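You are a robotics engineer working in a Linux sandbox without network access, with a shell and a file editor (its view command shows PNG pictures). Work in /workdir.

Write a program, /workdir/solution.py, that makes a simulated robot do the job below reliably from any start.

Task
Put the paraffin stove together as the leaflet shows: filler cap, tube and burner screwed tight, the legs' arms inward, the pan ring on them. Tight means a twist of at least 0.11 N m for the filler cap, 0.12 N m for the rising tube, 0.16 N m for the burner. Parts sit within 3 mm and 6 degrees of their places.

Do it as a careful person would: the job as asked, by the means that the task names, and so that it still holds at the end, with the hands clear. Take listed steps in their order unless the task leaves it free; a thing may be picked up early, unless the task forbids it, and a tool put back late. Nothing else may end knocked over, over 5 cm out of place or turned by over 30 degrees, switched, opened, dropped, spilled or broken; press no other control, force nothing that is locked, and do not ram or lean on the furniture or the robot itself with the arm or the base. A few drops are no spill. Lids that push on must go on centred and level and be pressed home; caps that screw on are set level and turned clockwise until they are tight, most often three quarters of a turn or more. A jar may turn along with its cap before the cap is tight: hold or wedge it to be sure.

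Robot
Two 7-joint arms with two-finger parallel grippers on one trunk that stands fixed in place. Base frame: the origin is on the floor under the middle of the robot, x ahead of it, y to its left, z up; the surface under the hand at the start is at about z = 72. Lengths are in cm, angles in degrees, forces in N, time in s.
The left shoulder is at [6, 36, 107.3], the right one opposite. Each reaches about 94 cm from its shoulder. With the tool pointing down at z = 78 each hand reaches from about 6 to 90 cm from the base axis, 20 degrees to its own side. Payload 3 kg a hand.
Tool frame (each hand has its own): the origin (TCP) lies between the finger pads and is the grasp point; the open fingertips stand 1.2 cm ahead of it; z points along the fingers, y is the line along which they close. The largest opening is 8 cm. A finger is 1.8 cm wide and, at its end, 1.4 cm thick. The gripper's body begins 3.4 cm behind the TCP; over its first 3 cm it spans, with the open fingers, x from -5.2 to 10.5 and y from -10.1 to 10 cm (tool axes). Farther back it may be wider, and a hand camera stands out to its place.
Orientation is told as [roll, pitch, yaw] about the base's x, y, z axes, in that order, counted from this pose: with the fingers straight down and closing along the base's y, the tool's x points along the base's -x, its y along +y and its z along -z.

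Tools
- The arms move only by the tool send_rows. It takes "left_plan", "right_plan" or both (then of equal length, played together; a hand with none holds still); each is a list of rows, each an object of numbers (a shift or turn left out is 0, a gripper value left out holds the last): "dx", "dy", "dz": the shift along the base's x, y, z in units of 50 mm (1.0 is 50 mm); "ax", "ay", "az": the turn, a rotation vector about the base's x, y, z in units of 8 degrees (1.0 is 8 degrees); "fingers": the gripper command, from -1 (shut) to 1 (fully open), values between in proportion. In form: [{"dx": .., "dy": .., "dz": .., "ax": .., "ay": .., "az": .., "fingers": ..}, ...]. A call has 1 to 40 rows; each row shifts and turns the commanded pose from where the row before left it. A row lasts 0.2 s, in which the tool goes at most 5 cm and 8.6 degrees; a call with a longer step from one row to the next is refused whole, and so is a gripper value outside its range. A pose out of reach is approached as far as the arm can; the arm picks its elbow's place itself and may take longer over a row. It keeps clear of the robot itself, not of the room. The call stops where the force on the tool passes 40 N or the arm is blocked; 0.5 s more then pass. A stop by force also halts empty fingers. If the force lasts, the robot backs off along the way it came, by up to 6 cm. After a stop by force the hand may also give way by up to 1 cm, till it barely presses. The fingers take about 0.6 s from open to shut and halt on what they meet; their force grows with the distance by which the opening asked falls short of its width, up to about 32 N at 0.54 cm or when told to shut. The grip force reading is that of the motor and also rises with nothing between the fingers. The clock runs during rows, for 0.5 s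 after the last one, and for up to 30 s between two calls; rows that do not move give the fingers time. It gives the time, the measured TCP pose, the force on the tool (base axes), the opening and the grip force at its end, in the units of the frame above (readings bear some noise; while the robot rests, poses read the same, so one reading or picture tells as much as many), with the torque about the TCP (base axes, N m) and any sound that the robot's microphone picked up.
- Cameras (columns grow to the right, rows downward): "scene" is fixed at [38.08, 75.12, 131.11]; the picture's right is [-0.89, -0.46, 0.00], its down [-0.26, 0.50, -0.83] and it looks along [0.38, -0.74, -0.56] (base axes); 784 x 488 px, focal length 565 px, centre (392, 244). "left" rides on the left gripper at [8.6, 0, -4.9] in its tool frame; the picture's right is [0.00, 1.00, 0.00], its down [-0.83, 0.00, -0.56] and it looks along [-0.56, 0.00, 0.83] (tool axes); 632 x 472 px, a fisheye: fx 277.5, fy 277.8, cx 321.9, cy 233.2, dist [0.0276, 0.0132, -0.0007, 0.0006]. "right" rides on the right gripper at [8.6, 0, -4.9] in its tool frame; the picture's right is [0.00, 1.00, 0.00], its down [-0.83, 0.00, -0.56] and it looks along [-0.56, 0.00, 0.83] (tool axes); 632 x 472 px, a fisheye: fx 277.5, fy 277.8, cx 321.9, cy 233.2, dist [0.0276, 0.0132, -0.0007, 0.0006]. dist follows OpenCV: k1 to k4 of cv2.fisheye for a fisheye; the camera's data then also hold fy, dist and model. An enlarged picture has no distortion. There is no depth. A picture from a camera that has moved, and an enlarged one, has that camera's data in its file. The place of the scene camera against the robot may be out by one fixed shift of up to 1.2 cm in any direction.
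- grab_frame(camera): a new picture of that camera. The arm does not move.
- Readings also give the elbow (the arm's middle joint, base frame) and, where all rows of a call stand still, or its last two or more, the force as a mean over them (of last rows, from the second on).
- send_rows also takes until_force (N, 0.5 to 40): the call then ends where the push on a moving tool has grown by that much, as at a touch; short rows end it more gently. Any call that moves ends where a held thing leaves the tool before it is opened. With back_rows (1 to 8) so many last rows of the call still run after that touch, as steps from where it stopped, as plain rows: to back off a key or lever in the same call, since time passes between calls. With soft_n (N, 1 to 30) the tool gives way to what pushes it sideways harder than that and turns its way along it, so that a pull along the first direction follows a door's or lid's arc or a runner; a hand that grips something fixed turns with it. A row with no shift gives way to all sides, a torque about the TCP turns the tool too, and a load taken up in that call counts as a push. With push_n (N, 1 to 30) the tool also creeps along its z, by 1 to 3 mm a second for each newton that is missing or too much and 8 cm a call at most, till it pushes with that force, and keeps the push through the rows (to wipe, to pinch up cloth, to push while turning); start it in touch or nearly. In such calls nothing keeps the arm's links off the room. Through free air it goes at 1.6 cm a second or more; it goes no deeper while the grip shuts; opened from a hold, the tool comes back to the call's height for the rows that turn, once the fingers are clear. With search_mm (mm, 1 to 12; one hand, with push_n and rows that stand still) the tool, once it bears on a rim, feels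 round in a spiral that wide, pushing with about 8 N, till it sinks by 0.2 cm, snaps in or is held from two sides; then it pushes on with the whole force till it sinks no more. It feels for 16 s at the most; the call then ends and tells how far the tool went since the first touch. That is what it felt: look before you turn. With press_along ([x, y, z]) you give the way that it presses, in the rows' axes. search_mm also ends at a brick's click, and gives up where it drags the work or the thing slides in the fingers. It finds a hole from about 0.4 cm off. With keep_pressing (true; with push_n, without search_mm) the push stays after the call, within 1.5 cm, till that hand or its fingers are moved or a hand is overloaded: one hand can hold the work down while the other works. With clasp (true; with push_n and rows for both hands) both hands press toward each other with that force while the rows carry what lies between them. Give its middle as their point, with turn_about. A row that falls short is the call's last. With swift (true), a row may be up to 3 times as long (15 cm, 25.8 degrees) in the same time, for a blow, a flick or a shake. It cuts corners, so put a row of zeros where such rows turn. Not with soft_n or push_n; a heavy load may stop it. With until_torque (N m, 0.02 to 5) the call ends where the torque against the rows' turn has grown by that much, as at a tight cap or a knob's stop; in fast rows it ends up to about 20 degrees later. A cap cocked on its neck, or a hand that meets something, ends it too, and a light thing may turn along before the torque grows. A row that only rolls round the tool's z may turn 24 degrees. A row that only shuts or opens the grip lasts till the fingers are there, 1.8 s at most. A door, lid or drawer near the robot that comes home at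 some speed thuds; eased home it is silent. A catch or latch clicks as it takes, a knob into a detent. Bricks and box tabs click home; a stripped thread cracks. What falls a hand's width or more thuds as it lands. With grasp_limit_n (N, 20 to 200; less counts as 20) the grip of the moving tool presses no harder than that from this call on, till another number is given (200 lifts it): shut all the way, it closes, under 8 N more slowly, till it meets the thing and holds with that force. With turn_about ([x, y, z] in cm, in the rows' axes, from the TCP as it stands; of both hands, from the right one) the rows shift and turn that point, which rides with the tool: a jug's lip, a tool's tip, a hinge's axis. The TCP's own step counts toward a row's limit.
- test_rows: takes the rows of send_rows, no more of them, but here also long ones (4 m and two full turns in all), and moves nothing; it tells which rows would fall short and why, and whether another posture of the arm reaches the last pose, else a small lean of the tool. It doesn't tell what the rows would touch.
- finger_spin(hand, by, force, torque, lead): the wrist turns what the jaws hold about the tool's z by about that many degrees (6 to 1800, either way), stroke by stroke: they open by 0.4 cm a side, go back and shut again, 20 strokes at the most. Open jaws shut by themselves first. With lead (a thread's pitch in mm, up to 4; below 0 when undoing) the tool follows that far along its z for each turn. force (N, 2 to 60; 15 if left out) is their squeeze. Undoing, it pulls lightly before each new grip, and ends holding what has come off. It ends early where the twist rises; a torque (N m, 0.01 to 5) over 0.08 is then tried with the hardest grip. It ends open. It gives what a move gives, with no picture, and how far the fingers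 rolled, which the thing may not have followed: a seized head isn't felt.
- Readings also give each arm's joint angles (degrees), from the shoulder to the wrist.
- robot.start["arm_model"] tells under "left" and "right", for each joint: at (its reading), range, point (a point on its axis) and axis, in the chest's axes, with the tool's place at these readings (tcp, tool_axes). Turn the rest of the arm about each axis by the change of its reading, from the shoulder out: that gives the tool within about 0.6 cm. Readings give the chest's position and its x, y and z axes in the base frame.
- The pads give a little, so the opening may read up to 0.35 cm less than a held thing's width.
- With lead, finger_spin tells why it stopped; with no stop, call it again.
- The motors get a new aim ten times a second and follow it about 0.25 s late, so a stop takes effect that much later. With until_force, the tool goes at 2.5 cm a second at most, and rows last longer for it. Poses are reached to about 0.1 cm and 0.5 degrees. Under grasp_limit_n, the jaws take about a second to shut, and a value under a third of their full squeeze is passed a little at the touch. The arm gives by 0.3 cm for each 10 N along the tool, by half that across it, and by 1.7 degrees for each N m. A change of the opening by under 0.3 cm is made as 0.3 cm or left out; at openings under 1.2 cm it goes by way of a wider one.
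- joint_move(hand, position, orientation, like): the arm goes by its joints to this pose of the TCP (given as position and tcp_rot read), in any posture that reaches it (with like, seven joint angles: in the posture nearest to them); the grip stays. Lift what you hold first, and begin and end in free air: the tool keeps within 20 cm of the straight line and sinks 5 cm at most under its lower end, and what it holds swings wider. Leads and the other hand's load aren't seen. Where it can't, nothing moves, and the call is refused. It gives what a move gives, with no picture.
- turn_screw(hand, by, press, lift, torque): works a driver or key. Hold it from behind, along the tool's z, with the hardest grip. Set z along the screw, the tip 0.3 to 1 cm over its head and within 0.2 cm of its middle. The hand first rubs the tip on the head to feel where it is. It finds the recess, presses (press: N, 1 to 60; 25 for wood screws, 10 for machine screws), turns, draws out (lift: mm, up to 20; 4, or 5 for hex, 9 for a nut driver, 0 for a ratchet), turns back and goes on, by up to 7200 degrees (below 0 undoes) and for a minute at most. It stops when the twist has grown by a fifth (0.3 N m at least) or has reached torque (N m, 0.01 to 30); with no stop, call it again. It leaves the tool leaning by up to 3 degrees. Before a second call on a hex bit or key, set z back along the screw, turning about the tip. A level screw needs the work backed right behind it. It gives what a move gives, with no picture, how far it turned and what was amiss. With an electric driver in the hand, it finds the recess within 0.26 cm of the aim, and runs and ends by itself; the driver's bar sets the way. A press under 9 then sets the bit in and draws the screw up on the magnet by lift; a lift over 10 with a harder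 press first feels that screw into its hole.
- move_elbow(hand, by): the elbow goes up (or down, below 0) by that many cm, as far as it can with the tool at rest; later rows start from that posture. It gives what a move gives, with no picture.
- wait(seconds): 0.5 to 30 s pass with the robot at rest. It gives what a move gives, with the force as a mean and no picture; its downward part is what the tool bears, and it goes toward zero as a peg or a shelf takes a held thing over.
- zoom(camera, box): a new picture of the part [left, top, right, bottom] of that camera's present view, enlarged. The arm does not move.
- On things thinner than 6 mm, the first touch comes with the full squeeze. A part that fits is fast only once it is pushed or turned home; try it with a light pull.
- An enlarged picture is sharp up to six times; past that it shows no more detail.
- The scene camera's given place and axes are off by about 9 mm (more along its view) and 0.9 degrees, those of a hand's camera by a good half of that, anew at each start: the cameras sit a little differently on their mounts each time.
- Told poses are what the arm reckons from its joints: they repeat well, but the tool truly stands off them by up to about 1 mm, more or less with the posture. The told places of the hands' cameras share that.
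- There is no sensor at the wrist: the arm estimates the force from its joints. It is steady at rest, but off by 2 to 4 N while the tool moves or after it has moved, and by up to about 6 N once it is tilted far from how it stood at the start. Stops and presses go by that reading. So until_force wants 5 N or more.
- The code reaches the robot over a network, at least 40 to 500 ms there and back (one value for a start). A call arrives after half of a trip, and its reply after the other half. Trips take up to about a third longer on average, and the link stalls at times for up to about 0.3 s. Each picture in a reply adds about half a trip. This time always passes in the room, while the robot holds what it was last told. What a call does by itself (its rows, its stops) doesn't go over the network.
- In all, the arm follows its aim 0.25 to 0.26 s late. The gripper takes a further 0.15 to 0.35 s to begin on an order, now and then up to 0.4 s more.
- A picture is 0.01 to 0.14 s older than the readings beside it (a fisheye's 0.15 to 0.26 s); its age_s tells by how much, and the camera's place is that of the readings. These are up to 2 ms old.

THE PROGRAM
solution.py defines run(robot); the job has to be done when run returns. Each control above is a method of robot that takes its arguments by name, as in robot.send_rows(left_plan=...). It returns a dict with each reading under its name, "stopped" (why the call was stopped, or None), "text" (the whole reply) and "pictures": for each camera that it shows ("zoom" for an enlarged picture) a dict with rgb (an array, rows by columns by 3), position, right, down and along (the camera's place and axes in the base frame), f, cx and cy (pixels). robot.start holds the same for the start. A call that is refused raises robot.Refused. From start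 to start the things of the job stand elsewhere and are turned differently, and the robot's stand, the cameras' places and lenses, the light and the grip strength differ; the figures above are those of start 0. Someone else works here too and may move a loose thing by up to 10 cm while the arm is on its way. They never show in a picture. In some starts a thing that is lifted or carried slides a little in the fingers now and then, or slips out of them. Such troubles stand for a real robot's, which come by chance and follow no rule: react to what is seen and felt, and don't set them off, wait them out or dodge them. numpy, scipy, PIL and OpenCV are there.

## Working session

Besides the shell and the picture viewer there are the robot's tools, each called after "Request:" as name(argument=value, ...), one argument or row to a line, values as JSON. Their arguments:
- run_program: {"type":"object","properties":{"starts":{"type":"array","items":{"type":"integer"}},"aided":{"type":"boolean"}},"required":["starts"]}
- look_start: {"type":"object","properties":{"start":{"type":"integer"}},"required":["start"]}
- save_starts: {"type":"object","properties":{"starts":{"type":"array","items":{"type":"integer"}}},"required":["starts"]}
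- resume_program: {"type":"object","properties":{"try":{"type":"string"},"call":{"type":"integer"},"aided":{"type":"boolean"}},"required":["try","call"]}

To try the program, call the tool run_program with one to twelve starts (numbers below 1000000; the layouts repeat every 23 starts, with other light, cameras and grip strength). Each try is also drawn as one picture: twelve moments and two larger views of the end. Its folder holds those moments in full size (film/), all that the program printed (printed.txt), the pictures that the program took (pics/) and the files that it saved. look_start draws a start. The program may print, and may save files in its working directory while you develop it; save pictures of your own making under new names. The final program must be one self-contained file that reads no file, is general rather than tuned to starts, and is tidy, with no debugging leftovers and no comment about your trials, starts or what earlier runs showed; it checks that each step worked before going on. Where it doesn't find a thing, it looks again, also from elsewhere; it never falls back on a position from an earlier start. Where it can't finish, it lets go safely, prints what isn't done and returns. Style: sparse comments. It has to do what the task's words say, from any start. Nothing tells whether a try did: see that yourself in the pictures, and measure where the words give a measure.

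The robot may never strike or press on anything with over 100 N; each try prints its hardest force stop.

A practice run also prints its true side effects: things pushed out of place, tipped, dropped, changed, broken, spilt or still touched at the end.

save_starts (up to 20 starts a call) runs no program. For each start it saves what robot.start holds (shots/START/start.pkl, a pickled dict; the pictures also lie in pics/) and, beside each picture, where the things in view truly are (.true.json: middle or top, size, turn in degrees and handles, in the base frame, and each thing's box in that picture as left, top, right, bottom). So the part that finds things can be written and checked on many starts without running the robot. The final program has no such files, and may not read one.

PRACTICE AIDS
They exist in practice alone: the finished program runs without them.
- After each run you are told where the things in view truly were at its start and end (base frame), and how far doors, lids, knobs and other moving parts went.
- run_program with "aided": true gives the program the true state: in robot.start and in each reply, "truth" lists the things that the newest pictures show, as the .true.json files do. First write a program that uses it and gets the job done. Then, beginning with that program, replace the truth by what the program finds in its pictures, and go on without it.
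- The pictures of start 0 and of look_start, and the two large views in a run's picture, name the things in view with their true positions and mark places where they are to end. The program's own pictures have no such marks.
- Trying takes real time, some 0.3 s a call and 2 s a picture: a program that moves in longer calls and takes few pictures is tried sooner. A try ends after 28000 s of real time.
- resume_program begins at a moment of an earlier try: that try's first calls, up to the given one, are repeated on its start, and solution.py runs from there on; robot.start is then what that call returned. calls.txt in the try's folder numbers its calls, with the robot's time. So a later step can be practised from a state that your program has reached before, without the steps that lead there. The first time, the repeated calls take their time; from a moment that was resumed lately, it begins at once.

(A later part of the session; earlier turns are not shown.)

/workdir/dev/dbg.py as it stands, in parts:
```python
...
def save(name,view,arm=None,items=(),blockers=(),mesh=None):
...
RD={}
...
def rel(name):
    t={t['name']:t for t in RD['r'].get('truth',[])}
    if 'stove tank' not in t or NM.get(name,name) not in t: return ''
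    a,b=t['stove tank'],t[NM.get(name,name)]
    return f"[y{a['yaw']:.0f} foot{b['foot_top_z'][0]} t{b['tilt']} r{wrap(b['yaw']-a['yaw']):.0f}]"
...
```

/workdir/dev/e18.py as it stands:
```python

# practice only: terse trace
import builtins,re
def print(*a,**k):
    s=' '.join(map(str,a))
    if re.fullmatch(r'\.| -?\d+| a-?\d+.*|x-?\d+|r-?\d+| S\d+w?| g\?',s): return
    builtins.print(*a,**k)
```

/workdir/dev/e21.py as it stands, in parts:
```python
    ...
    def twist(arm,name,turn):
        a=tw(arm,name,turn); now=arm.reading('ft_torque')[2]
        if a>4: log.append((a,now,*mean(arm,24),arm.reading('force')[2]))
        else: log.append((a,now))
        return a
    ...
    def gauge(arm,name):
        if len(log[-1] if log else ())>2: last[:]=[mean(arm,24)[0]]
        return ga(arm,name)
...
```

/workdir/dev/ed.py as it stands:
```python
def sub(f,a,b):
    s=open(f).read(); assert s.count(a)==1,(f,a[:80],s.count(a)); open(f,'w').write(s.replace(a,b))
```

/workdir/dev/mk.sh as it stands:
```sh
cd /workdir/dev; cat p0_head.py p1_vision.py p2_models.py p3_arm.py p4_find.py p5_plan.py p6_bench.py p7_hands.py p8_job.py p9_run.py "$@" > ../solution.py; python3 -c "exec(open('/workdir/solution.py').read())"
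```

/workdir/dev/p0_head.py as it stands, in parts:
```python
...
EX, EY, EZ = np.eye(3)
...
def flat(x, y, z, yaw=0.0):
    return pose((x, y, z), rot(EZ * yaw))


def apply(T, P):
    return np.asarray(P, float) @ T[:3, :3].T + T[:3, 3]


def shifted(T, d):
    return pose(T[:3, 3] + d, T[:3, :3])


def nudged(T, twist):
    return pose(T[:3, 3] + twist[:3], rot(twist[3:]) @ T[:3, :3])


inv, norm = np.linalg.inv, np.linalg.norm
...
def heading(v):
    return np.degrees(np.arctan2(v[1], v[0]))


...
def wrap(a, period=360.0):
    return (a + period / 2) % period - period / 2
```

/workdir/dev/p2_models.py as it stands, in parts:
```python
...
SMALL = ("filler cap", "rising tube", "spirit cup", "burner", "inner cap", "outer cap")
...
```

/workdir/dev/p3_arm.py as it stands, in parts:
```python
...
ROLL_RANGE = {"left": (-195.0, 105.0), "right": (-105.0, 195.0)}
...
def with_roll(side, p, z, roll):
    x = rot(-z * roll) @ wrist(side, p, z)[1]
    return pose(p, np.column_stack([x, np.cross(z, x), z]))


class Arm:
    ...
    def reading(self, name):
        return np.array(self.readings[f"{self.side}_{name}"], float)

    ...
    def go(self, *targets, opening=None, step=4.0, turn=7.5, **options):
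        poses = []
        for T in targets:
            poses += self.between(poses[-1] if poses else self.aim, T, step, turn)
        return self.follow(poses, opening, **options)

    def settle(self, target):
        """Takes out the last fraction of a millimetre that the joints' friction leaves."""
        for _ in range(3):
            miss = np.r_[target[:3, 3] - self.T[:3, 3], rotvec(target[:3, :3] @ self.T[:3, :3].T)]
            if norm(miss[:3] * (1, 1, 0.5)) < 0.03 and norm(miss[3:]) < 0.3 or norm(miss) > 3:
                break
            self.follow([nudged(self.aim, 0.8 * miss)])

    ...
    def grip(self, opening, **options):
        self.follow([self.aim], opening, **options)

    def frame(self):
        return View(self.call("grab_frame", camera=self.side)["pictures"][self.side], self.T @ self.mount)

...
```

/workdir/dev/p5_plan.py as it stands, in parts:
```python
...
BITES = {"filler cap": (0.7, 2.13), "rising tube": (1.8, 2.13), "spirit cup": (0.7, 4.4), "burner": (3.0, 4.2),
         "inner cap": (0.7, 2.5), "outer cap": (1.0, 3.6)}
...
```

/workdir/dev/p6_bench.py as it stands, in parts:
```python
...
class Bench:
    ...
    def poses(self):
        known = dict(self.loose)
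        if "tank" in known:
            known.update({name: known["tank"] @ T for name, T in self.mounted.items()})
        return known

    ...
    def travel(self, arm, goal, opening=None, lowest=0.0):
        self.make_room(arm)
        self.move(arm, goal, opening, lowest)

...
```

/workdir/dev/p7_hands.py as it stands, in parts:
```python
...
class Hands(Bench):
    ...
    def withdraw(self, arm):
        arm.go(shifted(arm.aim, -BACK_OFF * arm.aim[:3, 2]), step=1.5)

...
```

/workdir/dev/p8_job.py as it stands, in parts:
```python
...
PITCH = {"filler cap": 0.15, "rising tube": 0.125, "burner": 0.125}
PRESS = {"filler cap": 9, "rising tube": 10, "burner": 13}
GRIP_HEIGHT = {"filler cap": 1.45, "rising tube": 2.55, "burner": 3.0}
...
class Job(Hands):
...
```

```bash
cd /workdir/dev; cat > e22.py <<'EOF'
# practice only: which until_torque limits stop a pressed turn, on a free thread and on a seated one
_init3=Job.__init__
def init3(b,robot):
    _init3(b,robot)
    und=b.undone; b.undone=lambda: [n for n in und() if n in SMALL[:4]]
    sc=b.screw
    def ladder(arm,name,limits):
        opening=BITES[name][1]+0.8; out=[]
        def grip_pose(above=0.0):
            T=b.poses()[name]
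            G=with_roll(arm.side,T[:3,3]+EZ*(GRIP_HEIGHT[name]+above),-EZ,ROLL_RANGE[arm.side][1]-90)
            return nudged(G,np.r_[0,0,0,0,0,wrap(heading(T[:3,0])-heading(G[:3,0]),30)])
        b.travel(arm,grip_pose(4),opening); b.gauge(arm,name)
        for limit in limits:
            arm.go(grip_pose(),step=.5,turn=20); b.gauge(arm,name); arm.go(grip_pose()); arm.settle(grip_pose()); arm.grip(0,grasp_limit_n=200)
            arm.frame(); r0=rel(name); y0=heading(arm.T[:3,0])
            f=arm.follow; got=[]
            def follow(poses,opening=None,**o):
                s=f(poses,opening,until_torque=limit,**o); got.append(s); return s
            arm.follow=follow; a=Job.twist(b,arm,name,24); del arm.follow
            d=wrap(y0-heading(arm.T[:3,0])); b.mounted[name]=b.mounted[name]@flat(0,0,0,24-d)
            out.append(f"{limit}:{'STOP' if got[0] else 'ran'} {d:.0f}/{a:.0f} {r0.split()[-1][:-1]}>{rel(name).split()[-1][1:-1]}")
            arm.go(shifted(arm.aim,EZ*0.03*max(arm.reading('force')[2]-2,0))); arm.grip(opening)
        b.withdraw(arm); return ' | '.join(out)
    def screw(arm,name):
        builtins.print(f"\n  {name} free:",ladder(arm,name,(0.08,0.12,0.12,0.16,0.16,0.2)),end='')
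        sc(arm,name)
        builtins.print(f"\n  {name} seated:",ladder(arm,name,(0.16,0.2,0.2,0.25,0.3,0.4,0.5)),end='')
    b.screw=screw
Job.__init__=init3
EOF
sh mk.sh dbg.py e11.py e18.py e22.py
```

```text
(no output)
```

Request:
resume_program(
  try="070_start311",
  call=85,
  aided=true,
)

```text
start 311: the program ran to its end; ended at 1534 s after 914 calls; force stops 0; side effects: none; picture: runs/073_start311/film.png
truly, at the start (base frame, cm): stove tank middle [73.6, -6.6, 76.0], turned -158.0 degrees; stove leg middle [70.9, -23.2, 80.8], turned -75.0 degrees; stove leg middle [76.3, -21.8, 80.8], turned -75.0 degrees; stove leg middle [81.6, -20.4, 80.8], turned -75.0 degrees; pan ring middle [83.9, -43.3, 72.4], turned -98.0 degrees; spirit cup middle [77.6, 6.8, 72.6], turned 169.0 degrees; inner burner cap middle [57.7, 17.8, 72.6], turned -94.0 degrees; outer burner cap middle [77.7, 21.1, 72.9], turned 163.0 degrees; filler cap middle [59.5, 27.3, 72.7], turned 68.0 degrees; rising tube middle [83.8, 16.6, 73.1], turned 61.0 degrees; burner middle [78.2, 29.2, 74.0], turned -16.0 degrees; sheave middle [61.5, -71.5, 72.8], turned -90.0 degrees; sheave middle [61.5, -81.5, 72.8], turned -90.0 degrees
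truly, at the end (base frame, cm): stove tank middle [65.9, -2.4, 76.0], turned 35.0 degrees; stove leg middle [70.9, -23.2, 80.8], turned -75.0 degrees; stove leg middle [76.3, -21.8, 80.8], turned -75.0 degrees; stove leg middle [81.6, -20.4, 80.8], turned -75.0 degrees; pan ring middle [83.9, -43.3, 72.4], turned -98.0 degrees; spirit cup middle [65.8, -3.5, 83.0], turned 148.0 degrees; inner burner cap middle [57.7, 17.8, 72.6], turned -94.0 degrees; outer burner cap middle [77.7, 21.1, 72.9], turned 163.0 degrees; filler cap middle [68.2, -7.0, 79.9], turned -122.0 degrees; rising tube middle [65.8, -3.5, 81.4], turned 177.0 degrees; burner middle [65.8, -3.5, 84.7], turned -136.0 degrees

  filler cap free: 0.08:ran 24/-0 r-157>-180 | 0.12:ran 24/-0 r-180>156 | 0.12:ran 23/0 r156>133 | 0.16:ran 24/0 r132>110 | 0.16:ran 24/1 r110>86 | 0.2:ran 24/0 r86>61 TROUBLE[455] row 1 steps farther than a row can; ;Traceback (most recent call last):
  File "solution.py", line 459, in call
    reply = getattr(self.robot, name)(**arguments)
           ~~~~~~~~~~~~^^
Refused: row 1 steps farther than a row can; nothing moved

[499] rising l c4 16/16>72,15,73 L73 H66
[554] rising r c4 42/48>65,-4,79 L85 H82 C84 STOP[594] the torque grew by the amo left[-0. -0.  0.]
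  rising tube free: 0.08:STOP 4/0 r143>139 | 0.12:ran 24/-0 r139>115 | 0.12:ran 24/0 r115>91 | 0.16:ran 24/-0 r91>67 | 0.16:ran 24/0 r67>44 | 0.2:ran 24/0 r44>19 STOP[898] the torque grew by the amo left[-0.1  0.   0.1] STOP[911] the torque grew by the amo left[-0.1 -0.   0.1] STOP[926] the torque grew by the amo left[-0.  -0.   0.1] STOP[938] the torque grew by the amo left[-0.1 -0.   0.1] STOP[953] the torque grew by the amo left[-0.1 -0.   0.1]
  rising tube seated: 0.16:STOP 2/1 r142>143 | 0.2:STOP 11/7 r143>143 | 0.2:STOP 10/6 r143>142 | 0.25:STOP 15/4 r142>143 | 0.3:STOP 8/5 r143>142 | 0.4:ran 24/8 r142>143 | 0.5:ran 24/8 r143>143
[1027] spirit l c1 0/0>65,-4,82 L85 H87 C89
[1075] burner l c0 0/0>65,-4,83 L85 H88 C83 STOP[1125] the torque grew by the amo left[-0. -0. -0.] STOP[1138] the torque grew by the amo left[-0.  0. -0.] STOP[1152] the torque grew by the amo left[-0.  -0.   0.1]
  burner free: 0.08:STOP 23/0 r-152>-175 | 0.12:STOP 15/0 r-175>170 | 0.12:STOP 6/-0 r170>165 | 0.16:ran 24/-0 r165>141 | 0.16:ran 24/0 r141>117 | 0.2:ran 24/-0 r116>92 STOP[1417] the torque grew by the amo left[-0.  -0.   0.1] STOP[1433] the torque grew by the amo left[-0.3 -0.1 -0. ] STOP[1447] the torque grew by the amo left[-0.1 -0.1  0.1] STOP[1462] the torque grew by the amo left[-0.2 -0.   0.1] STOP[1477] the torque grew by the amo left[-0.1 -0.1  0. ]
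  burner seated: 0.16:STOP 1/-3 r-168>-167 | 0.2:STOP 6/5 r-167>-168 | 0.2:STOP 9/5 r-168>-168 | 0.25:STOP 2/2 r-168>-167 | 0.3:STOP 14/12 r-167>-168 | 0.4:ran 24/9 r-168>-169 | 0.5:ran 23/20 r-169>-171The stove is assembled.
TRUE
```

```bash
cd /workdir/dev; sed -e 's/arm.go(grip_pose(),step=.5,turn=20)/arm.go(grip_pose(),step=.5)/' -e 's/SMALL\[:4\]/SMALL[:1]/' -e 's/(0.08,0.12,0.12,0.16,0.16,0.2)/(0.12,0.16,0.2)/' -e 's/(0.16,0.2,0.2,0.25,0.3,0.4,0.5)/(0.2,0.25,0.25,0.3,0.35,0.4)/' e22.py > e23.py; cat >> e23.py <<'EOF'
_p2=print
def print(*a,**k):
    if 'the torque grew' not in ' '.join(map(str,a)): _p2(*a,**k)
EOF
sh mk.sh dbg.py e11.py e18.py e23.py
```

```text
(no output)
```

Request:
run_program(
  starts=[311,301,306,231,232,233],
  aided=true,
)

```text
start 311: the program ran to its end; ended at 544 s after 342 calls; force stops 0; side effects: none; picture: runs/074_start311/film.png
truly, at the start (base frame, cm): stove tank middle [73.6, -6.6, 76.0], turned -158.0 degrees; stove leg middle [70.9, -23.2, 80.8], turned -75.0 degrees; stove leg middle [76.3, -21.8, 80.8], turned -75.0 degrees; stove leg middle [81.6, -20.4, 80.8], turned -75.0 degrees; pan ring middle [83.9, -43.3, 72.4], turned -98.0 degrees; spirit cup middle [77.6, 6.8, 72.6], turned 169.0 degrees; inner burner cap middle [57.7, 17.8, 72.6], turned -94.0 degrees; outer burner cap middle [77.7, 21.1, 72.9], turned 163.0 degrees; filler cap middle [59.5, 27.3, 72.7], turned 68.0 degrees; rising tube middle [83.8, 16.6, 73.1], turned 61.0 degrees; burner middle [78.2, 29.2, 74.0], turned -16.0 degrees; sheave middle [61.5, -71.5, 72.8], turned -90.0 degrees; sheave middle [61.5, -81.5, 72.8], turned -90.0 degrees
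truly, at the end (base frame, cm): stove tank middle [66.2, -6.4, 76.0], turned 162.0 degrees; stove leg middle [70.9, -23.2, 80.8], turned -75.0 degrees; stove leg middle [76.3, -21.8, 80.8], turned -75.0 degrees; stove leg middle [81.6, -20.4, 80.8], turned -75.0 degrees; pan ring middle [83.9, -43.3, 72.4], turned -98.0 degrees; spirit cup middle [77.6, 6.8, 72.6], turned 169.0 degrees; inner burner cap middle [57.7, 17.8, 72.6], turned -94.0 degrees; outer burner cap middle [77.7, 21.1, 72.9], turned 163.0 degrees; filler cap middle [68.4, -1.7, 79.9], turned 3.0 degrees; rising tube middle [83.8, 16.6, 73.1], turned 61.0 degrees; burner middle [78.2, 29.2, 74.0], turned -16.0 degrees

[78] tank l c0 0/0>69,-7,72 L83
[116] filler l c0 0/0>67,-3,80 L93 F29 STOP[119] the held thing left the to left[0.  0.1 7.5] TROUBLE[119] held thing left tool; commanded pose; !filler TROUBLE[119] filler cap slipped out of fingers;
[149] filler l c0 0/0>67,-3,80 L92 F29 H90 C90
  filler cap free: 0.12:ran 24/0 r-159>178 | 0.16:ran 24/0 r178>154 | 0.2:ran 24/0 r154>131
  filler cap seated: 0.2:STOP 20/3 r-159>-159 | 0.25:STOP 20/1 r-160>-160 | 0.25:ran 24/4 r-160>-159 | 0.3:STOP 24/4 r-159>-160 | 0.35:ran 24/5 r-160>-159 | 0.4:ran 24/5 r-159>-159The stove is assembled.
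TRUE

start 301: the program ran to its end; ended at 390 s after 322 calls; force stops 0; side effects: none; picture: runs/074_start301/film.png
truly, at the start (base frame, cm): stove tank middle [79.4, 4.9, 76.0], turned 19.0 degrees; stove leg middle [72.1, -12.7, 80.8], turned -80.0 degrees; stove leg middle [77.5, -11.8, 80.8], turned -80.0 degrees; stove leg middle [82.9, -10.9, 80.8], turned -80.0 degrees; pan ring middle [85.1, -27.1, 72.4], turned -160.0 degrees; spirit cup middle [78.0, 21.5, 72.6], turned 101.0 degrees; inner burner cap middle [86.7, 28.3, 72.6], turned 112.0 degrees; outer burner cap middle [71.5, 23.7, 72.9], turned 178.0 degrees; filler cap middle [62.6, 15.5, 72.7], turned -170.0 degrees; rising tube middle [64.8, 27.8, 73.1], turned -117.0 degrees; burner middle [71.7, 32.2, 74.0], turned 17.0 degrees; leg holder middle [78.0, -13.2, 73.8], turned -80.0 degrees
truly, at the end (base frame, cm): stove tank middle [74.3, 9.9, 76.0], turned -9.0 degrees; stove leg middle [72.1, -12.7, 80.8], turned -80.0 degrees; stove leg middle [77.5, -11.8, 80.8], turned -80.0 degrees; stove leg middle [82.9, -10.9, 80.8], turned -80.0 degrees; pan ring middle [85.1, -27.1, 72.4], turned -160.0 degrees; spirit cup middle [78.0, 21.5, 72.6], turned 101.0 degrees; inner burner cap middle [86.7, 28.3, 72.6], turned 112.0 degrees; outer burner cap middle [71.5, 23.7, 72.9], turned 178.0 degrees; filler cap middle [72.8, 4.9, 79.9], turned 163.0 degrees; rising tube middle [64.8, 27.8, 73.1], turned -117.0 degrees; burner middle [71.7, 32.2, 74.0], turned 17.0 degrees

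[59] tank l c1 0/0>71,9,72 L78
[92] filler l c1 18/18>73,5,80 L86 F21 H89 C89
  filler cap free: 0.12:ran 24/-0 r172>149 | 0.16:ran 24/-0 r149>124 | 0.2:ran 24/-0 r124>99
  filler cap seated: 0.2:STOP 18/0 r172>172 | 0.25:STOP 4/-0 r172>172 | 0.25:ran 24/2 r172>171 | 0.3:STOP 6/3 r171>172 | 0.35:ran 24/2 r172>171 | 0.4:ran 24/1 r171>172The stove is assembled.
TRUE

start 306: the program ran to its end; ended at 361 s after 297 calls; force stops 0; side effects: none; picture: runs/074_start306/film.png
truly, at the start (base frame, cm): stove tank middle [72.4, 8.8, 76.0], turned -27.0 degrees; stove leg middle [71.4, -7.9, 80.8], turned -78.0 degrees; stove leg middle [76.8, -6.7, 80.8], turned -78.0 degrees; stove leg middle [82.2, -5.6, 80.8], turned -78.0 degrees; pan ring middle [72.1, -25.9, 72.4], turned 118.0 degrees; spirit cup middle [69.2, 30.6, 72.6], turned 67.0 degrees; inner burner cap middle [58.9, 22.1, 72.6], turned 179.0 degrees; outer burner cap middle [81.1, 43.7, 72.9], turned -12.0 degrees; filler cap middle [72.4, 40.5, 72.7], turned 168.0 degrees; rising tube middle [76.5, 27.4, 73.1], turned 82.0 degrees; burner middle [63.3, 39.7, 74.0], turned -34.0 degrees; sheave middle [61.5, -56.5, 72.8], turned -90.0 degrees; sheave middle [61.5, -66.5, 72.8], turned -90.0 degrees; middle plate middle [72.0, -59.3, 73.6], turned -90.0 degrees
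truly, at the end (base frame, cm): stove tank middle [73.5, 10.4, 76.0], turned -43.0 degrees; stove leg middle [71.4, -7.9, 80.8], turned -78.0 degrees; stove leg middle [76.8, -6.7, 80.8], turned -78.0 degrees; stove leg middle [82.2, -5.6, 80.8], turned -78.0 degrees; pan ring middle [72.1, -25.9, 72.4], turned 118.0 degrees; spirit cup middle [69.2, 30.6, 72.6], turned 67.0 degrees; inner burner cap middle [58.9, 22.1, 72.6], turned 179.0 degrees; outer burner cap middle [81.1, 43.7, 72.9], turned -12.0 degrees; filler cap middle [69.5, 7.1, 79.9], turned 122.0 degrees; rising tube middle [76.5, 27.4, 73.1], turned 82.0 degrees; burner middle [63.3, 39.7, 74.0], turned -34.0 degrees; sheave middle [61.5, -56.5, 72.8], turned -90.0 degrees

[61] tank l c0 0/0>71,11,72 L75
[92] filler l c0 0/0>69,7,80 L90 F23 H86 C94
  filler cap free: 0.12:ran 24/-0 r166>141 | 0.16:ran 24/0 r141>116 | 0.2:ran 24/-0 r115>91
  filler cap seated: 0.2:ran 24/1 r165>165 | 0.25:STOP 4/0 r165>165 | 0.25:STOP 2/0 r165>165 | 0.3:STOP 7/-1 r165>165 | 0.35:ran 24/0 r165>165 | 0.4:ran 24/0 r165>165The stove is assembled.
TRUE

start 231: the program ran to its end; ended at 474 s after 306 calls; force stops 0; side effects: none; picture: runs/074_start231/film.png
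truly, at the start (base frame, cm): stove tank middle [82.9, 7.3, 76.0], turned 163.0 degrees; stove leg middle [64.7, -7.6, 80.8], turned -82.0 degrees; stove leg middle [70.1, -6.8, 80.8], turned -82.0 degrees; stove leg middle [75.6, -6.0, 80.8], turned -82.0 degrees; pan ring middle [72.7, -24.6, 72.4], turned -73.0 degrees; spirit cup middle [86.0, 31.3, 72.6], turned -168.0 degrees; inner burner cap middle [75.9, 20.9, 72.6], turned 30.0 degrees; outer burner cap middle [67.2, 22.1, 72.9], turned -89.0 degrees; filler cap middle [57.8, 9.6, 72.7], turned -105.0 degrees; rising tube middle [65.5, 45.1, 73.1], turned -166.0 degrees; burner middle [60.0, 3.2, 74.0], turned 25.0 degrees; leg holder middle [70.6, -8.2, 73.8], turned -82.0 degrees
truly, at the end (base frame, cm): stove tank middle [72.5, 13.0, 76.0], turned 118.0 degrees; stove leg middle [64.7, -7.6, 80.8], turned -82.0 degrees; stove leg middle [70.1, -6.8, 80.8], turned -82.0 degrees; stove leg middle [75.6, -6.0, 80.8], turned -82.0 degrees; pan ring middle [72.7, -24.6, 72.4], turned -73.0 degrees; spirit cup middle [86.0, 31.3, 72.6], turned -168.0 degrees; inner burner cap middle [75.9, 20.9, 72.6], turned 30.0 degrees; outer burner cap middle [67.2, 22.1, 72.9], turned -89.0 degrees; filler cap middle [77.3, 14.8, 79.9], turned -151.0 degrees; rising tube middle [65.5, 45.1, 73.1], turned -166.0 degrees; burner middle [60.0, 3.2, 74.0], turned 25.0 degrees; sheave middle [61.5, -56.5, 72.8], turned -90.0 degrees

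[79] tank l c1 0/0>75,11,72 L78
[118] filler l c0 0/0>76,15,80 L97 F38 H91 C85
  filler cap free: 0.12:STOP 11/0 r92>81 | 0.16:ran 24/0 r81>57 | 0.2:ran 23/0 r57>35
  filler cap seated: 0.2:STOP 6/-0 r91>93 | 0.25:STOP 16/5 r92>91 | 0.25:STOP 4/-1 r91>92 | 0.3:ran 24/8 r92>92 | 0.35:ran 23/4 r91>92 | 0.4:ran 23/7 r91>91The stove is assembled.
TRUE

start 232: the program ran to its end; ended at 386 s after 336 calls; force stops 0; side effects: none; picture: runs/074_start232/film.png
truly, at the start (base frame, cm): stove tank middle [79.4, 4.9, 76.0], turned 19.0 degrees; stove leg middle [72.1, -12.7, 80.8], turned -80.0 degrees; stove leg middle [77.5, -11.8, 80.8], turned -80.0 degrees; stove leg middle [82.9, -10.9, 80.8], turned -80.0 degrees; pan ring middle [85.1, -27.1, 72.4], turned -160.0 degrees; spirit cup middle [78.0, 21.5, 72.6], turned 101.0 degrees; inner burner cap middle [86.7, 28.3, 72.6], turned 112.0 degrees; outer burner cap middle [71.5, 23.7, 72.9], turned 178.0 degrees; filler cap middle [62.6, 15.5, 72.7], turned -170.0 degrees; rising tube middle [64.8, 27.8, 73.1], turned -117.0 degrees; burner middle [71.7, 32.2, 74.0], turned 17.0 degrees; leg holder middle [78.0, -13.2, 73.8], turned -80.0 degrees
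truly, at the end (base frame, cm): stove tank middle [74.6, 10.8, 76.0], turned -6.0 degrees; stove leg middle [72.1, -12.7, 80.8], turned -80.0 degrees; stove leg middle [77.5, -11.8, 80.8], turned -80.0 degrees; stove leg middle [82.9, -10.9, 80.8], turned -80.0 degrees; pan ring middle [85.1, -27.1, 72.4], turned -160.0 degrees; spirit cup middle [78.0, 21.5, 72.6], turned 101.0 degrees; inner burner cap middle [86.7, 28.3, 72.6], turned 112.0 degrees; outer burner cap middle [71.5, 23.7, 72.9], turned 178.0 degrees; filler cap middle [73.4, 5.7, 79.9], turned 165.0 degrees; rising tube middle [64.8, 27.8, 73.1], turned -117.0 degrees; burner middle [71.7, 32.2, 74.0], turned 17.0 degrees

[59] tank l c1 0/0>71,9,72 L83
[92] filler l c1 18/18>73,5,80 L93 F21 H92 C92
  filler cap free: 0.12:ran 24/-0 r171>148 | 0.16:ran 24/-0 r148>124 | 0.2:ran 24/-0 r123>99
  filler cap seated: 0.2:STOP 6/1 r171>170 | 0.25:STOP 1/0 r170>170 | 0.25:ran 24/0 r170>170 | 0.3:ran 24/2 r171>170 | 0.35:STOP 16/0 r170>171 | 0.4:STOP 3/0 r171>171The stove is assembled.
TRUE

start 233: the program ran to its end; ended at 366 s after 310 calls; force stops 0; side effects: none; picture: runs/074_start233/film.png
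truly, at the start (base frame, cm): stove tank middle [77.0, 6.7, 76.0], turned -91.0 degrees; stove leg middle [73.2, -5.1, 80.8], turned -92.0 degrees; stove leg middle [78.7, -5.3, 80.8], turned -92.0 degrees; stove leg middle [84.2, -5.5, 80.8], turned -92.0 degrees; pan ring middle [71.6, -27.0, 72.4], turned 130.0 degrees; spirit cup middle [61.6, 34.9, 72.6], turned -88.0 degrees; inner burner cap middle [86.6, 37.2, 72.6], turned 173.0 degrees; outer burner cap middle [68.9, 20.9, 72.9], turned 125.0 degrees; filler cap middle [61.7, 11.1, 72.7], turned 12.0 degrees; rising tube middle [81.9, 30.5, 73.1], turned 49.0 degrees; burner middle [64.5, 2.5, 74.0], turned 158.0 degrees; leg holder middle [79.0, -6.8, 73.8], turned -92.0 degrees
truly, at the end (base frame, cm): stove tank middle [74.4, 4.4, 76.0], turned -150.0 degrees; stove leg middle [73.2, -5.1, 80.8], turned -92.0 degrees; stove leg middle [78.7, -5.3, 80.8], turned -92.0 degrees; stove leg middle [84.2, -5.5, 80.8], turned -92.0 degrees; pan ring middle [71.6, -27.0, 72.4], turned 130.0 degrees; spirit cup middle [61.6, 34.9, 72.6], turned -88.0 degrees; inner burner cap middle [86.6, 37.2, 72.6], turned 173.0 degrees; outer burner cap middle [68.9, 20.9, 72.9], turned 125.0 degrees; filler cap middle [72.4, 9.2, 79.9], turned -48.0 degrees; rising tube middle [81.9, 30.5, 73.1], turned 49.0 degrees; burner middle [64.5, 2.5, 74.0], turned 158.0 degrees; sheave middle [61.5, -61.5, 72.8], turned -90.0 degrees

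[61] tank l c0 0/0>75,9,72 L74
[90] filler l c0 0/0>71,9,80 L91 F30 H90 gap0.28 TROUBLE[104] filler cap didn't go home; H92 C88
  filler cap free: 0.12:STOP 7/-0 r103>96 | 0.16:ran 24/0 r97>73 | 0.2:STOP 5/-0 r73>68
  filler cap seated: 0.2:ran 24/14 r103>103 | 0.25:ran 23/10 r102>102 | 0.25:ran 24/8 r103>102 | 0.3:ran 24/4 r102>103 | 0.35:STOP 4/1 r103>103 | 0.4:ran 24/4 r103>102The stove is assembled.
TRUE
```

```bash
cd /workdir/dev; cat > e24.py <<'EOF'
# practice only: does a harder press turn a finished part any further?
_init3=Job.__init__
def init3(b,robot):
    _init3(b,robot)
    und=b.undone; b.undone=lambda: [n for n in und() if n in SMALL[:4]]
    sc=b.screw
    def more(arm,name,presses):
        opening=BITES[name][1]+0.8; out=[]; p0=PRESS[name]
        def grip_pose(above=0.0):
            T=b.poses()[name]
            G=with_roll(arm.side,T[:3,3]+EZ*(GRIP_HEIGHT[name]+above),-EZ,ROLL_RANGE[arm.side][1]-90)
            return nudged(G,np.r_[0,0,0,0,0,wrap(heading(T[:3,0])-heading(G[:3,0]),30)])
        b.travel(arm,grip_pose(4),opening); b.gauge(arm,name)
        for p in presses:
            arm.go(grip_pose(),step=.5); b.gauge(arm,name); arm.go(grip_pose()); arm.settle(grip_pose()); arm.grip(0,grasp_limit_n=200)
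            arm.frame(); r0=rel(name); PRESS[name]=p
            a=Job.twist(b,arm,name,24)
            out.append(f"{p}N:{a:.0f} T{arm.reading('ft_torque')[2]:.2f} {r0.split()[-1][:-1]}>{rel(name).split()[-1][1:-1]}")
            arm.go(shifted(arm.aim,EZ*0.03*max(arm.reading('force')[2]-2,0))); arm.grip(opening)
        PRESS[name]=p0
        b.withdraw(arm); return ' | '.join(out)
    def screw(arm,name):
        arm.frame(); builtins.print(f"\n  {name} set {rel(name)}",end='')
        sc(arm,name)
        builtins.print(f"\n  {name} seated:",more(arm,name,(13,13,20,20,26,26)),end='')
    b.screw=screw
Job.__init__=init3
EOF
sh mk.sh dbg.py e11.py e18.py e24.py; grep -n " 724.3 s" /workdir/runs/070_start311/calls.txt; grep -n " 562.9 s" /workdir/runs/070_start316/calls.txt; grep -n " 617.8 s" /workdir/runs/070_start7/calls.txt
```

```text
404:404 724.3 s send_rows
397:397 562.9 s send_rows
385:385 617.8 s send_rows
```

Request:
resume_program(
  try="070_start311",
  call=404,
  aided=true,
)

```text
start 311: the program crashed; ended at 721 s after 2 calls; force stops 0; side effects: none; picture: runs/075_start311/film.png
truly, at the start (base frame, cm): stove tank middle [73.6, -6.6, 76.0], turned -158.0 degrees; stove leg middle [70.9, -23.2, 80.8], turned -75.0 degrees; stove leg middle [76.3, -21.8, 80.8], turned -75.0 degrees; stove leg middle [81.6, -20.4, 80.8], turned -75.0 degrees; pan ring middle [83.9, -43.3, 72.4], turned -98.0 degrees; spirit cup middle [77.6, 6.8, 72.6], turned 169.0 degrees; inner burner cap middle [57.7, 17.8, 72.6], turned -94.0 degrees; outer burner cap middle [77.7, 21.1, 72.9], turned 163.0 degrees; filler cap middle [59.5, 27.3, 72.7], turned 68.0 degrees; rising tube middle [83.8, 16.6, 73.1], turned 61.0 degrees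; burner middle [78.2, 29.2, 74.0], turned -16.0 degrees; sheave middle [61.5, -71.5, 72.8], turned -90.0 degrees; sheave middle [61.5, -81.5, 72.8], turned -90.0 degrees
truly, at the end (base frame, cm): stove tank middle [62.2, -15.0, 76.0], turned -178.0 degrees; stove leg middle [70.9, -23.2, 80.8], turned -75.0 degrees; stove leg middle [76.3, -21.8, 80.8], turned -75.0 degrees; stove leg middle [81.6, -20.4, 80.8], turned -75.0 degrees; pan ring middle [83.9, -43.3, 72.4], turned -98.0 degrees; spirit cup middle [77.6, 6.8, 72.6], turned 170.0 degrees; inner burner cap middle [57.7, 17.8, 72.6], turned -94.0 degrees; outer burner cap middle [77.7, 21.1, 72.9], turned 163.0 degrees; filler cap middle [62.7, -9.9, 79.9], turned 26.0 degrees; rising tube middle [62.8, -14.2, 81.4], turned -107.0 degrees; burner middle [64.2, -4.8, 74.0], turned -9.0 degrees; leg holder middle [76.9, -23.1, 73.8], turned -75.0 degrees; leaflet middle [105.0, 1.1, 85.3], turned -83.0 degrees
no checkpoint
```

Request:
resume_program(
  try="070_start316",
  call=397,
  aided=true,
)

```text
start 316: the program ran to its end; ended at 845 s after 228 calls; force stops 0; side effects: none; picture: runs/076_start316/film.png
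truly, at the start (base frame, cm): stove tank middle [70.3, -2.1, 76.0], turned 2.0 degrees; stove leg middle [78.7, -14.8, 80.8], turned -94.0 degrees; stove leg middle [84.2, -15.3, 80.8], turned -94.0 degrees; stove leg middle [89.6, -15.7, 80.8], turned -94.0 degrees; pan ring middle [69.0, -34.4, 72.4], turned -113.0 degrees; spirit cup middle [87.0, 41.5, 72.6], turned 72.0 degrees; inner burner cap middle [76.4, 21.6, 72.6], turned 120.0 degrees; outer burner cap middle [81.7, 14.9, 72.9], turned -125.0 degrees; filler cap middle [82.0, 22.8, 72.7], turned -171.0 degrees; rising tube middle [72.5, 14.4, 73.1], turned 135.0 degrees; burner middle [63.2, 15.1, 74.0], turned 41.0 degrees; sheave middle [61.5, -66.5, 72.8], turned -90.0 degrees; sheave middle [61.5, -76.5, 72.8], turned -90.0 degrees
truly, at the end (base frame, cm): stove tank middle [71.5, -0.4, 76.0], turned -169.0 degrees; stove leg middle [78.7, -14.8, 80.8], turned -94.0 degrees; stove leg middle [84.2, -15.3, 80.8], turned -94.0 degrees; stove leg middle [89.6, -15.7, 80.8], turned -94.0 degrees; pan ring middle [69.0, -34.4, 72.4], turned -113.0 degrees; spirit cup middle [72.0, 0.5, 83.0], turned -94.0 degrees; inner burner cap middle [76.4, 21.6, 72.6], turned 120.0 degrees; outer burner cap middle [81.7, 14.9, 72.9], turned -125.0 degrees; filler cap middle [71.2, 4.8, 79.9], turned -12.0 degrees; rising tube middle [72.0, 0.5, 81.4], turned -22.0 degrees; burner middle [72.0, 0.5, 84.7], turned -118.0 degrees

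  burner set [y-34 foot83.2 t0 r76]
  burner seated: 13N:23 T0.49 r59>59 | 13N:23 T0.21 r59>59 | 20N:17 T0.38 r59>53 | 20N:14 T0.55 r52>52 | 26N:22 T0.57 r52>51 | 26N:10 T0.59 r52>51The stove is assembled.
TRUE
```

```bash
cd /workdir/dev; python3 - <<'EOF'
exec(open('ed.py').read())
sub('p8_job.py','"rising tube": 10, "burner": 13}','"rising tube": 10, "burner": 16}')
EOF
grep -n "^PRESS" p8_job.py
python3 - <<'EOF'
s=open('/workdir/dev/e24.py').read()
s=s.replace('''        sc(arm,name)
        builtins.print(f"\\n  {name} seated:",more(arm,name,(13,13,20,20,26,26)),end='')''','''        sc(arm,name)
        builtins.print(f" done {rel(name)}",more(arm,name,(16,20,20)) if name=='burner' else '',end='')''')
s=s.replace("T{arm.reading('ft_torque')[2]:.2f}","T{arm.reading('ft_torque')[2]:.2f} dz{arm.T[2,3]-grip_pose()[2,3]:.2f}")
open('/workdir/dev/e25.py','w').write(s)
EOF
grep -c "done {rel" e25.py; sh mk.sh dbg.py e11.py e18.py e25.py
```

```text
4:PRESS = {"filler cap": 9, "rising tube": 10, "burner": 16}
1
```

Request:
run_program(
  starts=[301,233,306],
  aided=true,
)

```text
start 301: the program ran to its end; ended at 859 s after 668 calls; force stops 0; side effects: none; picture: runs/077_start301/film.png
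truly, at the start (base frame, cm): stove tank middle [79.4, 4.9, 76.0], turned 19.0 degrees; stove leg middle [72.1, -12.7, 80.8], turned -80.0 degrees; stove leg middle [77.5, -11.8, 80.8], turned -80.0 degrees; stove leg middle [82.9, -10.9, 80.8], turned -80.0 degrees; pan ring middle [85.1, -27.1, 72.4], turned -160.0 degrees; spirit cup middle [78.0, 21.5, 72.6], turned 101.0 degrees; inner burner cap middle [86.7, 28.3, 72.6], turned 112.0 degrees; outer burner cap middle [71.5, 23.7, 72.9], turned 178.0 degrees; filler cap middle [62.6, 15.5, 72.7], turned -170.0 degrees; rising tube middle [64.8, 27.8, 73.1], turned -117.0 degrees; burner middle [71.7, 32.2, 74.0], turned 17.0 degrees; leg holder middle [78.0, -13.2, 73.8], turned -80.0 degrees
truly, at the end (base frame, cm): stove tank middle [77.2, 8.5, 76.0], turned -84.0 degrees; stove leg middle [72.1, -12.7, 80.8], turned -80.0 degrees; stove leg middle [77.5, -11.8, 80.8], turned -80.0 degrees; stove leg middle [82.9, -10.9, 80.8], turned -80.0 degrees; pan ring middle [85.1, -27.1, 72.4], turned -160.0 degrees; spirit cup middle [76.3, 9.1, 83.0], turned 105.0 degrees; inner burner cap middle [86.7, 28.3, 72.6], turned 112.0 degrees; outer burner cap middle [71.5, 23.7, 72.9], turned 178.0 degrees; filler cap middle [72.0, 8.6, 79.9], turned 87.0 degrees; rising tube middle [76.3, 9.1, 81.4], turned 58.0 degrees; burner middle [76.3, 9.1, 84.7], turned -52.0 degrees

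[57] tank l c1 0/0>71,9,72 L77
[89] filler l c1 18/18>72,5,80 L87 F22 H88 C89
  filler cap set [y19 foot79.7 t0 r171] done [y-19 foot79.2 t0 r171] 
[374] rising l c3 38/52>75,10,80 L75 H74 C74
  rising tube set [y-19 foot79.5 t0 r142] done [y-44 foot79.0 t0 r142] 
[585] spirit l c1 0/0>75,9,82 L85 H84 C86
[624] burner l c0 0/0>75,9,83 L81 H76 C79
  burner set [y-44 foot83.2 t0 r45] done [y-61 foot82.7 t0 r34] 16N:14 T0.22 dz-0.35 r34>33 | 20N:4 T0.25 dz-0.38 r33>33 | 20N:5 T0.45 dz-0.36 r32>32The stove is assembled.
TRUE

start 233: the program ran to its end; ended at 779 s after 590 calls; force stops 0; side effects: none; picture: runs/077_start233/film.png
truly, at the start (base frame, cm): stove tank middle [77.0, 6.7, 76.0], turned -91.0 degrees; stove leg middle [73.2, -5.1, 80.8], turned -92.0 degrees; stove leg middle [78.7, -5.3, 80.8], turned -92.0 degrees; stove leg middle [84.2, -5.5, 80.8], turned -92.0 degrees; pan ring middle [71.6, -27.0, 72.4], turned 130.0 degrees; spirit cup middle [61.6, 34.9, 72.6], turned -88.0 degrees; inner burner cap middle [86.6, 37.2, 72.6], turned 173.0 degrees; outer burner cap middle [68.9, 20.9, 72.9], turned 125.0 degrees; filler cap middle [61.7, 11.1, 72.7], turned 12.0 degrees; rising tube middle [81.9, 30.5, 73.1], turned 49.0 degrees; burner middle [64.5, 2.5, 74.0], turned 158.0 degrees; leg holder middle [79.0, -6.8, 73.8], turned -92.0 degrees
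truly, at the end (base frame, cm): stove tank middle [75.7, 7.4, 76.0], turned 165.0 degrees; stove leg middle [73.2, -5.1, 80.8], turned -92.0 degrees; stove leg middle [78.7, -5.3, 80.8], turned -92.0 degrees; stove leg middle [84.2, -5.5, 80.8], turned -92.0 degrees; pan ring middle [71.6, -27.0, 72.4], turned 130.0 degrees; spirit cup middle [76.5, 8.1, 83.0], turned 177.0 degrees; inner burner cap middle [86.6, 37.2, 72.6], turned 173.0 degrees; outer burner cap middle [68.9, 20.9, 72.9], turned 125.0 degrees; filler cap middle [77.6, 12.3, 79.9], turned -92.0 degrees; rising tube middle [76.5, 8.1, 81.4], turned -101.0 degrees; burner middle [76.5, 8.1, 84.7], turned 48.0 degrees; sheave middle [61.5, -61.5, 72.8], turned -90.0 degrees

[58] tank l c1 0/0>74,10,72 L74
[89] filler l c1 10/10>70,10,80 L86 F30 H92e(-1,-2,0) C84
  filler cap set [y-91 foot79.7 t0 r103] done [y-111 foot79.2 t0 r103] 
[254] rising l c1 0/0>79,31,73 L76 STOP[257] the held thing left the to left[-3.4 -0.5 -0.5] TROUBLE[257] held thing left tool; commanded pose; !rising TROUBLE[257] rising tube slipped out of fingers;
[287] rising l c1 2/0>79,30,73 L80 H81 -rising
[330] rising l c5 38/52>74,9,79 L83 H81e(-1,-2,0) C86
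  rising tube set [y-110 foot79.5 t0 r93] done [y-130 foot79.0 t0 r94] 
[524] spirit l c0 0/0>75,9,82 L81 H83e(-1,-2,0) C85
[564] burner l c1 0/0>75,9,83 L81 H79 C77 0.09,-0.17,0
  burner set [y-130 foot83.2 t0 r-87] done [y-158 foot82.7 t0 r-115] 16N:13 T0.26 dz-0.20 r-115>-115 | 20N:8 T0.53 dz-0.31 r-115>-116 | 20N:15 T0.53 dz-0.32 r-115>-117The stove is assembled.
TRUE

start 306: the program ran to its end; ended at 787 s after 594 calls; force stops 1, the hardest at 46 N; side effects: none; picture: runs/077_start306/film.png
truly, at the start (base frame, cm): stove tank middle [72.4, 8.8, 76.0], turned -27.0 degrees; stove leg middle [71.4, -7.9, 80.8], turned -78.0 degrees; stove leg middle [76.8, -6.7, 80.8], turned -78.0 degrees; stove leg middle [82.2, -5.6, 80.8], turned -78.0 degrees; pan ring middle [72.1, -25.9, 72.4], turned 118.0 degrees; spirit cup middle [69.2, 30.6, 72.6], turned 67.0 degrees; inner burner cap middle [58.9, 22.1, 72.6], turned 179.0 degrees; outer burner cap middle [81.1, 43.7, 72.9], turned -12.0 degrees; filler cap middle [72.4, 40.5, 72.7], turned 168.0 degrees; rising tube middle [76.5, 27.4, 73.1], turned 82.0 degrees; burner middle [63.3, 39.7, 74.0], turned -34.0 degrees; sheave middle [61.5, -56.5, 72.8], turned -90.0 degrees; sheave middle [61.5, -66.5, 72.8], turned -90.0 degrees; middle plate middle [72.0, -59.3, 73.6], turned -90.0 degrees
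truly, at the end (base frame, cm): stove tank middle [75.4, 8.6, 76.0], turned -95.0 degrees; stove leg middle [71.4, -7.9, 80.8], turned -78.0 degrees; stove leg middle [76.8, -6.7, 80.8], turned -78.0 degrees; stove leg middle [82.2, -5.6, 80.8], turned -78.0 degrees; pan ring middle [72.1, -25.9, 72.4], turned 118.0 degrees; spirit cup middle [74.6, 9.4, 83.0], turned 36.0 degrees; inner burner cap middle [58.9, 22.1, 72.6], turned 179.0 degrees; outer burner cap middle [81.1, 43.7, 72.9], turned -12.0 degrees; filler cap middle [70.4, 9.7, 79.9], turned 71.0 degrees; rising tube middle [74.6, 9.3, 81.4], turned 42.0 degrees; burner middle [74.6, 9.3, 84.7], turned -33.0 degrees; sheave middle [61.5, -56.5, 72.8], turned -90.0 degrees

[59] tank l c0 0/0>71,11,72 L76
[89] filler l c0 0/0>69,7,80 L90 F23 H86 C93
  filler cap set [y-27 foot79.7 t0 r165] done [y-54 foot79.2 t0 r165] 
[278] rising l c4 38/52>73,10,80 L81 H73 C79
  rising tube set [y-54 foot79.5 t0 r136] done [y-77 foot79.0 t0 r137] 
[506] spirit l c0 0/0>74,10,82 L83 H82 C83
[547] burner l c0 0/0>74,10,83 L84 H80 C78
  burner set [y-77 foot83.2 t0 r28] STOP[723] the force on the tool pass left[-0.1  0.1  0.3] done [y-95 foot82.7 t0 r135] 16N:-0 T0.10 dz0.05 r135>111 | 20N:-0 T-0.04 dz-0.10 r111>86 | 20N:-0 T0.02 dz0.01 r86>62The stove is assembled.
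TRUE
```

```bash
cd /workdir/runs/077_start306; ls | tr '\n' ' ' | cut -c1-1500; echo; awk '$2>560 && $2<745' calls.txt | awk '{printf "%s:%s:%s ", $1,$2,substr($4,1,4)}'; echo; ls pics | tail -60 | grep png | tr '\n' ' '
```

```text
calls.txt ck_0.0.pkl ck_105.0.pkl ck_254.6.pkl ck_277.7.pkl ck_297.6.pkl ck_31.2.pkl ck_478.9.pkl ck_505.8.pkl ck_523.9.pkl ck_547.1.pkl ck_563.4.pkl ck_67.3.pkl ck_88.6.pkl film film.png pics printed.txt s001_sight.pkl s001_sight.png s002_held.pkl s002_held.png s003_put.pkl s003_put.png s004_sight.pkl s004_sight.png s005_held.pkl s005_held.png s006_put.pkl s006_put.png s007_sight.pkl s007_sight.png s008_held.pkl s008_held.png s009_put.pkl s009_put.png s010_sight.pkl s010_sight.png s011_held.pkl s011_held.png s012_put.pkl s012_put.png solution.py zfinal.pkl zfinal.png 

414:560.8:send 415:562.0:send 416:563.4:send 417:563.6:zoom 418:564.2:grab 419:566.7:send 420:567.7:send 421:567.8:zoom 422:568.2:zoom 423:571.0:send 424:571.1:zoom 425:571.6:zoom 426:573.2:send 427:574.0:send 428:574.9:send 429:575.7:send 430:577.4:send 431:580.0:send 432:580.1:grab 433:583.9:send 434:584.0:grab 435:585.9:send 436:587.9:send 437:591.1:send 438:591.2:zoom 439:591.7:zoom 440:593.2:send 441:594.0:send 442:594.9:send 443:595.7:send 444:597.2:send 445:599.9:send 446:600.0:grab 447:603.8:send 448:603.9:grab 449:605.7:send 450:607.3:send 451:610.7:send 452:610.9:zoom 453:611.2:zoom 454:612.6:send 455:613.4:send 456:614.2:send 457:615.0:send 458:616.6:send 459:619.2:send 460:619.4:grab 461:623.2:send 462:623.4:grab 463:625.3:send 464:626.9:send 465:630.4:send 466:630.5:zoom 467:631.0:zoom 468:632.4:send 469:633.2:send 470:634.1:send 471:635.0:send 472:636.7:send 473:639.3:send 474:639.5:grab 475:643.3:send 476:643.4:grab 477:645.4:send 478:647.2:send 479:650.7:send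 480:650.8:zoom 481:651.2:zoom 482:652.6:send 483:653.4:send 484:654.3:send 485:655.1:send 486:656.7:send 487:659.3:send 488:659.4:grab 489:662.6:send 490:662.8:grab 491:665.2:send 492:665.3:grab 493:667.6:send 494:667.7:grab 495:670.1:send 496:670.2:grab 497:672.5:send 498:672.7:grab 499:673.8:send 500:675.8:send 501:679.3:send 502:679.4:zoom 503:679.8:zoom 504:681.0:send 505:681.9:send 506:682.7:send 507:683.5:send 508:685.3:send 509:687.3:send 510:687.4:grab 511:689.8:send 512:689.9:grab 513:692.3:send 514:692.4:grab 515:694.7:send 516:694.9:grab 517:697.2:send 518:697.4:grab 519:699.8:send 520:699.9:grab 521:702.2:send 522:702.3:grab 523:704.7:send 524:704.9:grab 525:707.2:send 526:707.3:grab 527:709.6:send 528:709.7:grab 529:710.8:send 530:712.5:send 531:715.9:send 532:716.0:zoom 533:716.4:zoom 534:717.6:send 535:718.5:send 536:719.4:send 537:721.1:send 538:723.3:send 539:723.4:grab 540:724.5:send 541:725.8:send 542:725.9:zoom 543:726.3:zoom 544:728.1:send 545:730.3:send 546:731.2:send 547:731.3:zoom 548:731.8:zoom 549:734.5:send 550:734.7:zoom 551:735.1:zoom 552:736.3:send 553:737.1:send 554:738.0:send 555:738.8:send 556:740.5:send 557:740.6:grab 558:742.7:send 559:742.8:grab 560:744.0:send 
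560_left.png 562_left.png 564_left.png 566_left.png 568_left.png 570_left.png 572_left.png 574_left.png 576_left.png 578_left.png 583_zoom.png 584_zoom.png 590_left.png 593_zoom.png 594_zoom.png 598_zoom.png 599_zoom.png 601_zoom.png 602_zoom.png 608_left.png 610_left.png 614_zoom.png 615_zoom.png 621_left.png 624_left.png 628_zoom.png 629_zoom.png 635_left.png 637_left.png 645_zoom.png 
```

```bash
cd /workdir/dev; cat > e26.py <<'EOF'
# practice only: every twist in detail
_init3=Job.__init__
def init3(b,robot):
    _init3(b,robot)
    und=b.undone; b.undone=lambda: [n for n in und() if n in SMALL[:4]]
    sc=b.screw; tw=b.twist; ga=b.gauge
    def twist(arm,name,turn):
        a=tw(arm,name,turn); p=apply(inv(arm.T),b.poses()[name][:3,3]); F=arm.reading('force')
        builtins.print(f" |{turn} a{a:.0f} {rel(name).replace(' t0','').replace('foot','')} o{p[0]*10:.0f},{p[1]*10:.0f},{p[2]:.2f} F{F[0]:.0f},{F[1]:.0f},{F[2]:.0f} w{arm.opening:.2f}",end=''); return a
    def gauge(arm,name):
        r=ga(arm,name); RD['g']=RD.get('g',0)+1
        builtins.print(f"{chr(10) if RD['g']%2 else ''} g{r if r is None else round(r,2)}",end=''); return r
    b.twist=twist; b.gauge=gauge
    def screw(arm,name):
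        arm.frame(); builtins.print(f"\n  {name} set {rel(name)}",end='')
        sc(arm,name); builtins.print(f" done {rel(name)}",end='')
    b.screw=screw
Job.__init__=init3
EOF
sh mk.sh dbg.py e11.py e18.py e26.py; python3 - <<'EOF'
from PIL import Image
import glob
fs=[f'/workdir/runs/077_start306/pics/{n}' for n in sorted(__import__('os').listdir('/workdir/runs/077_start306/pics')) if n.endswith('left.png') and 500<=int(n[:3])<=591]
print([f[-12:] for f in fs])
fs=fs[-6:]
W=Image.new('RGB',(3*420,2*360))
for i,f in enumerate(fs): W.paste(Image.open(f).crop((182,150,462,390)).resize((420,360),Image.LANCZOS),(i%3*420,i//3*360))
W.save('/workdir/dev/m3.png')
EOF
```

```text
['508_left.png', '510_left.png', '522_left.png', '525_left.png', '537_left.png', '539_left.png', '541_left.png', '543_left.png', '545_left.png', '547_left.png', '560_left.png', '562_left.png', '564_left.png', '566_left.png', '568_left.png', '570_left.png', '572_left.png', '574_left.png', '576_left.png', '578_left.png', '590_left.png']
```

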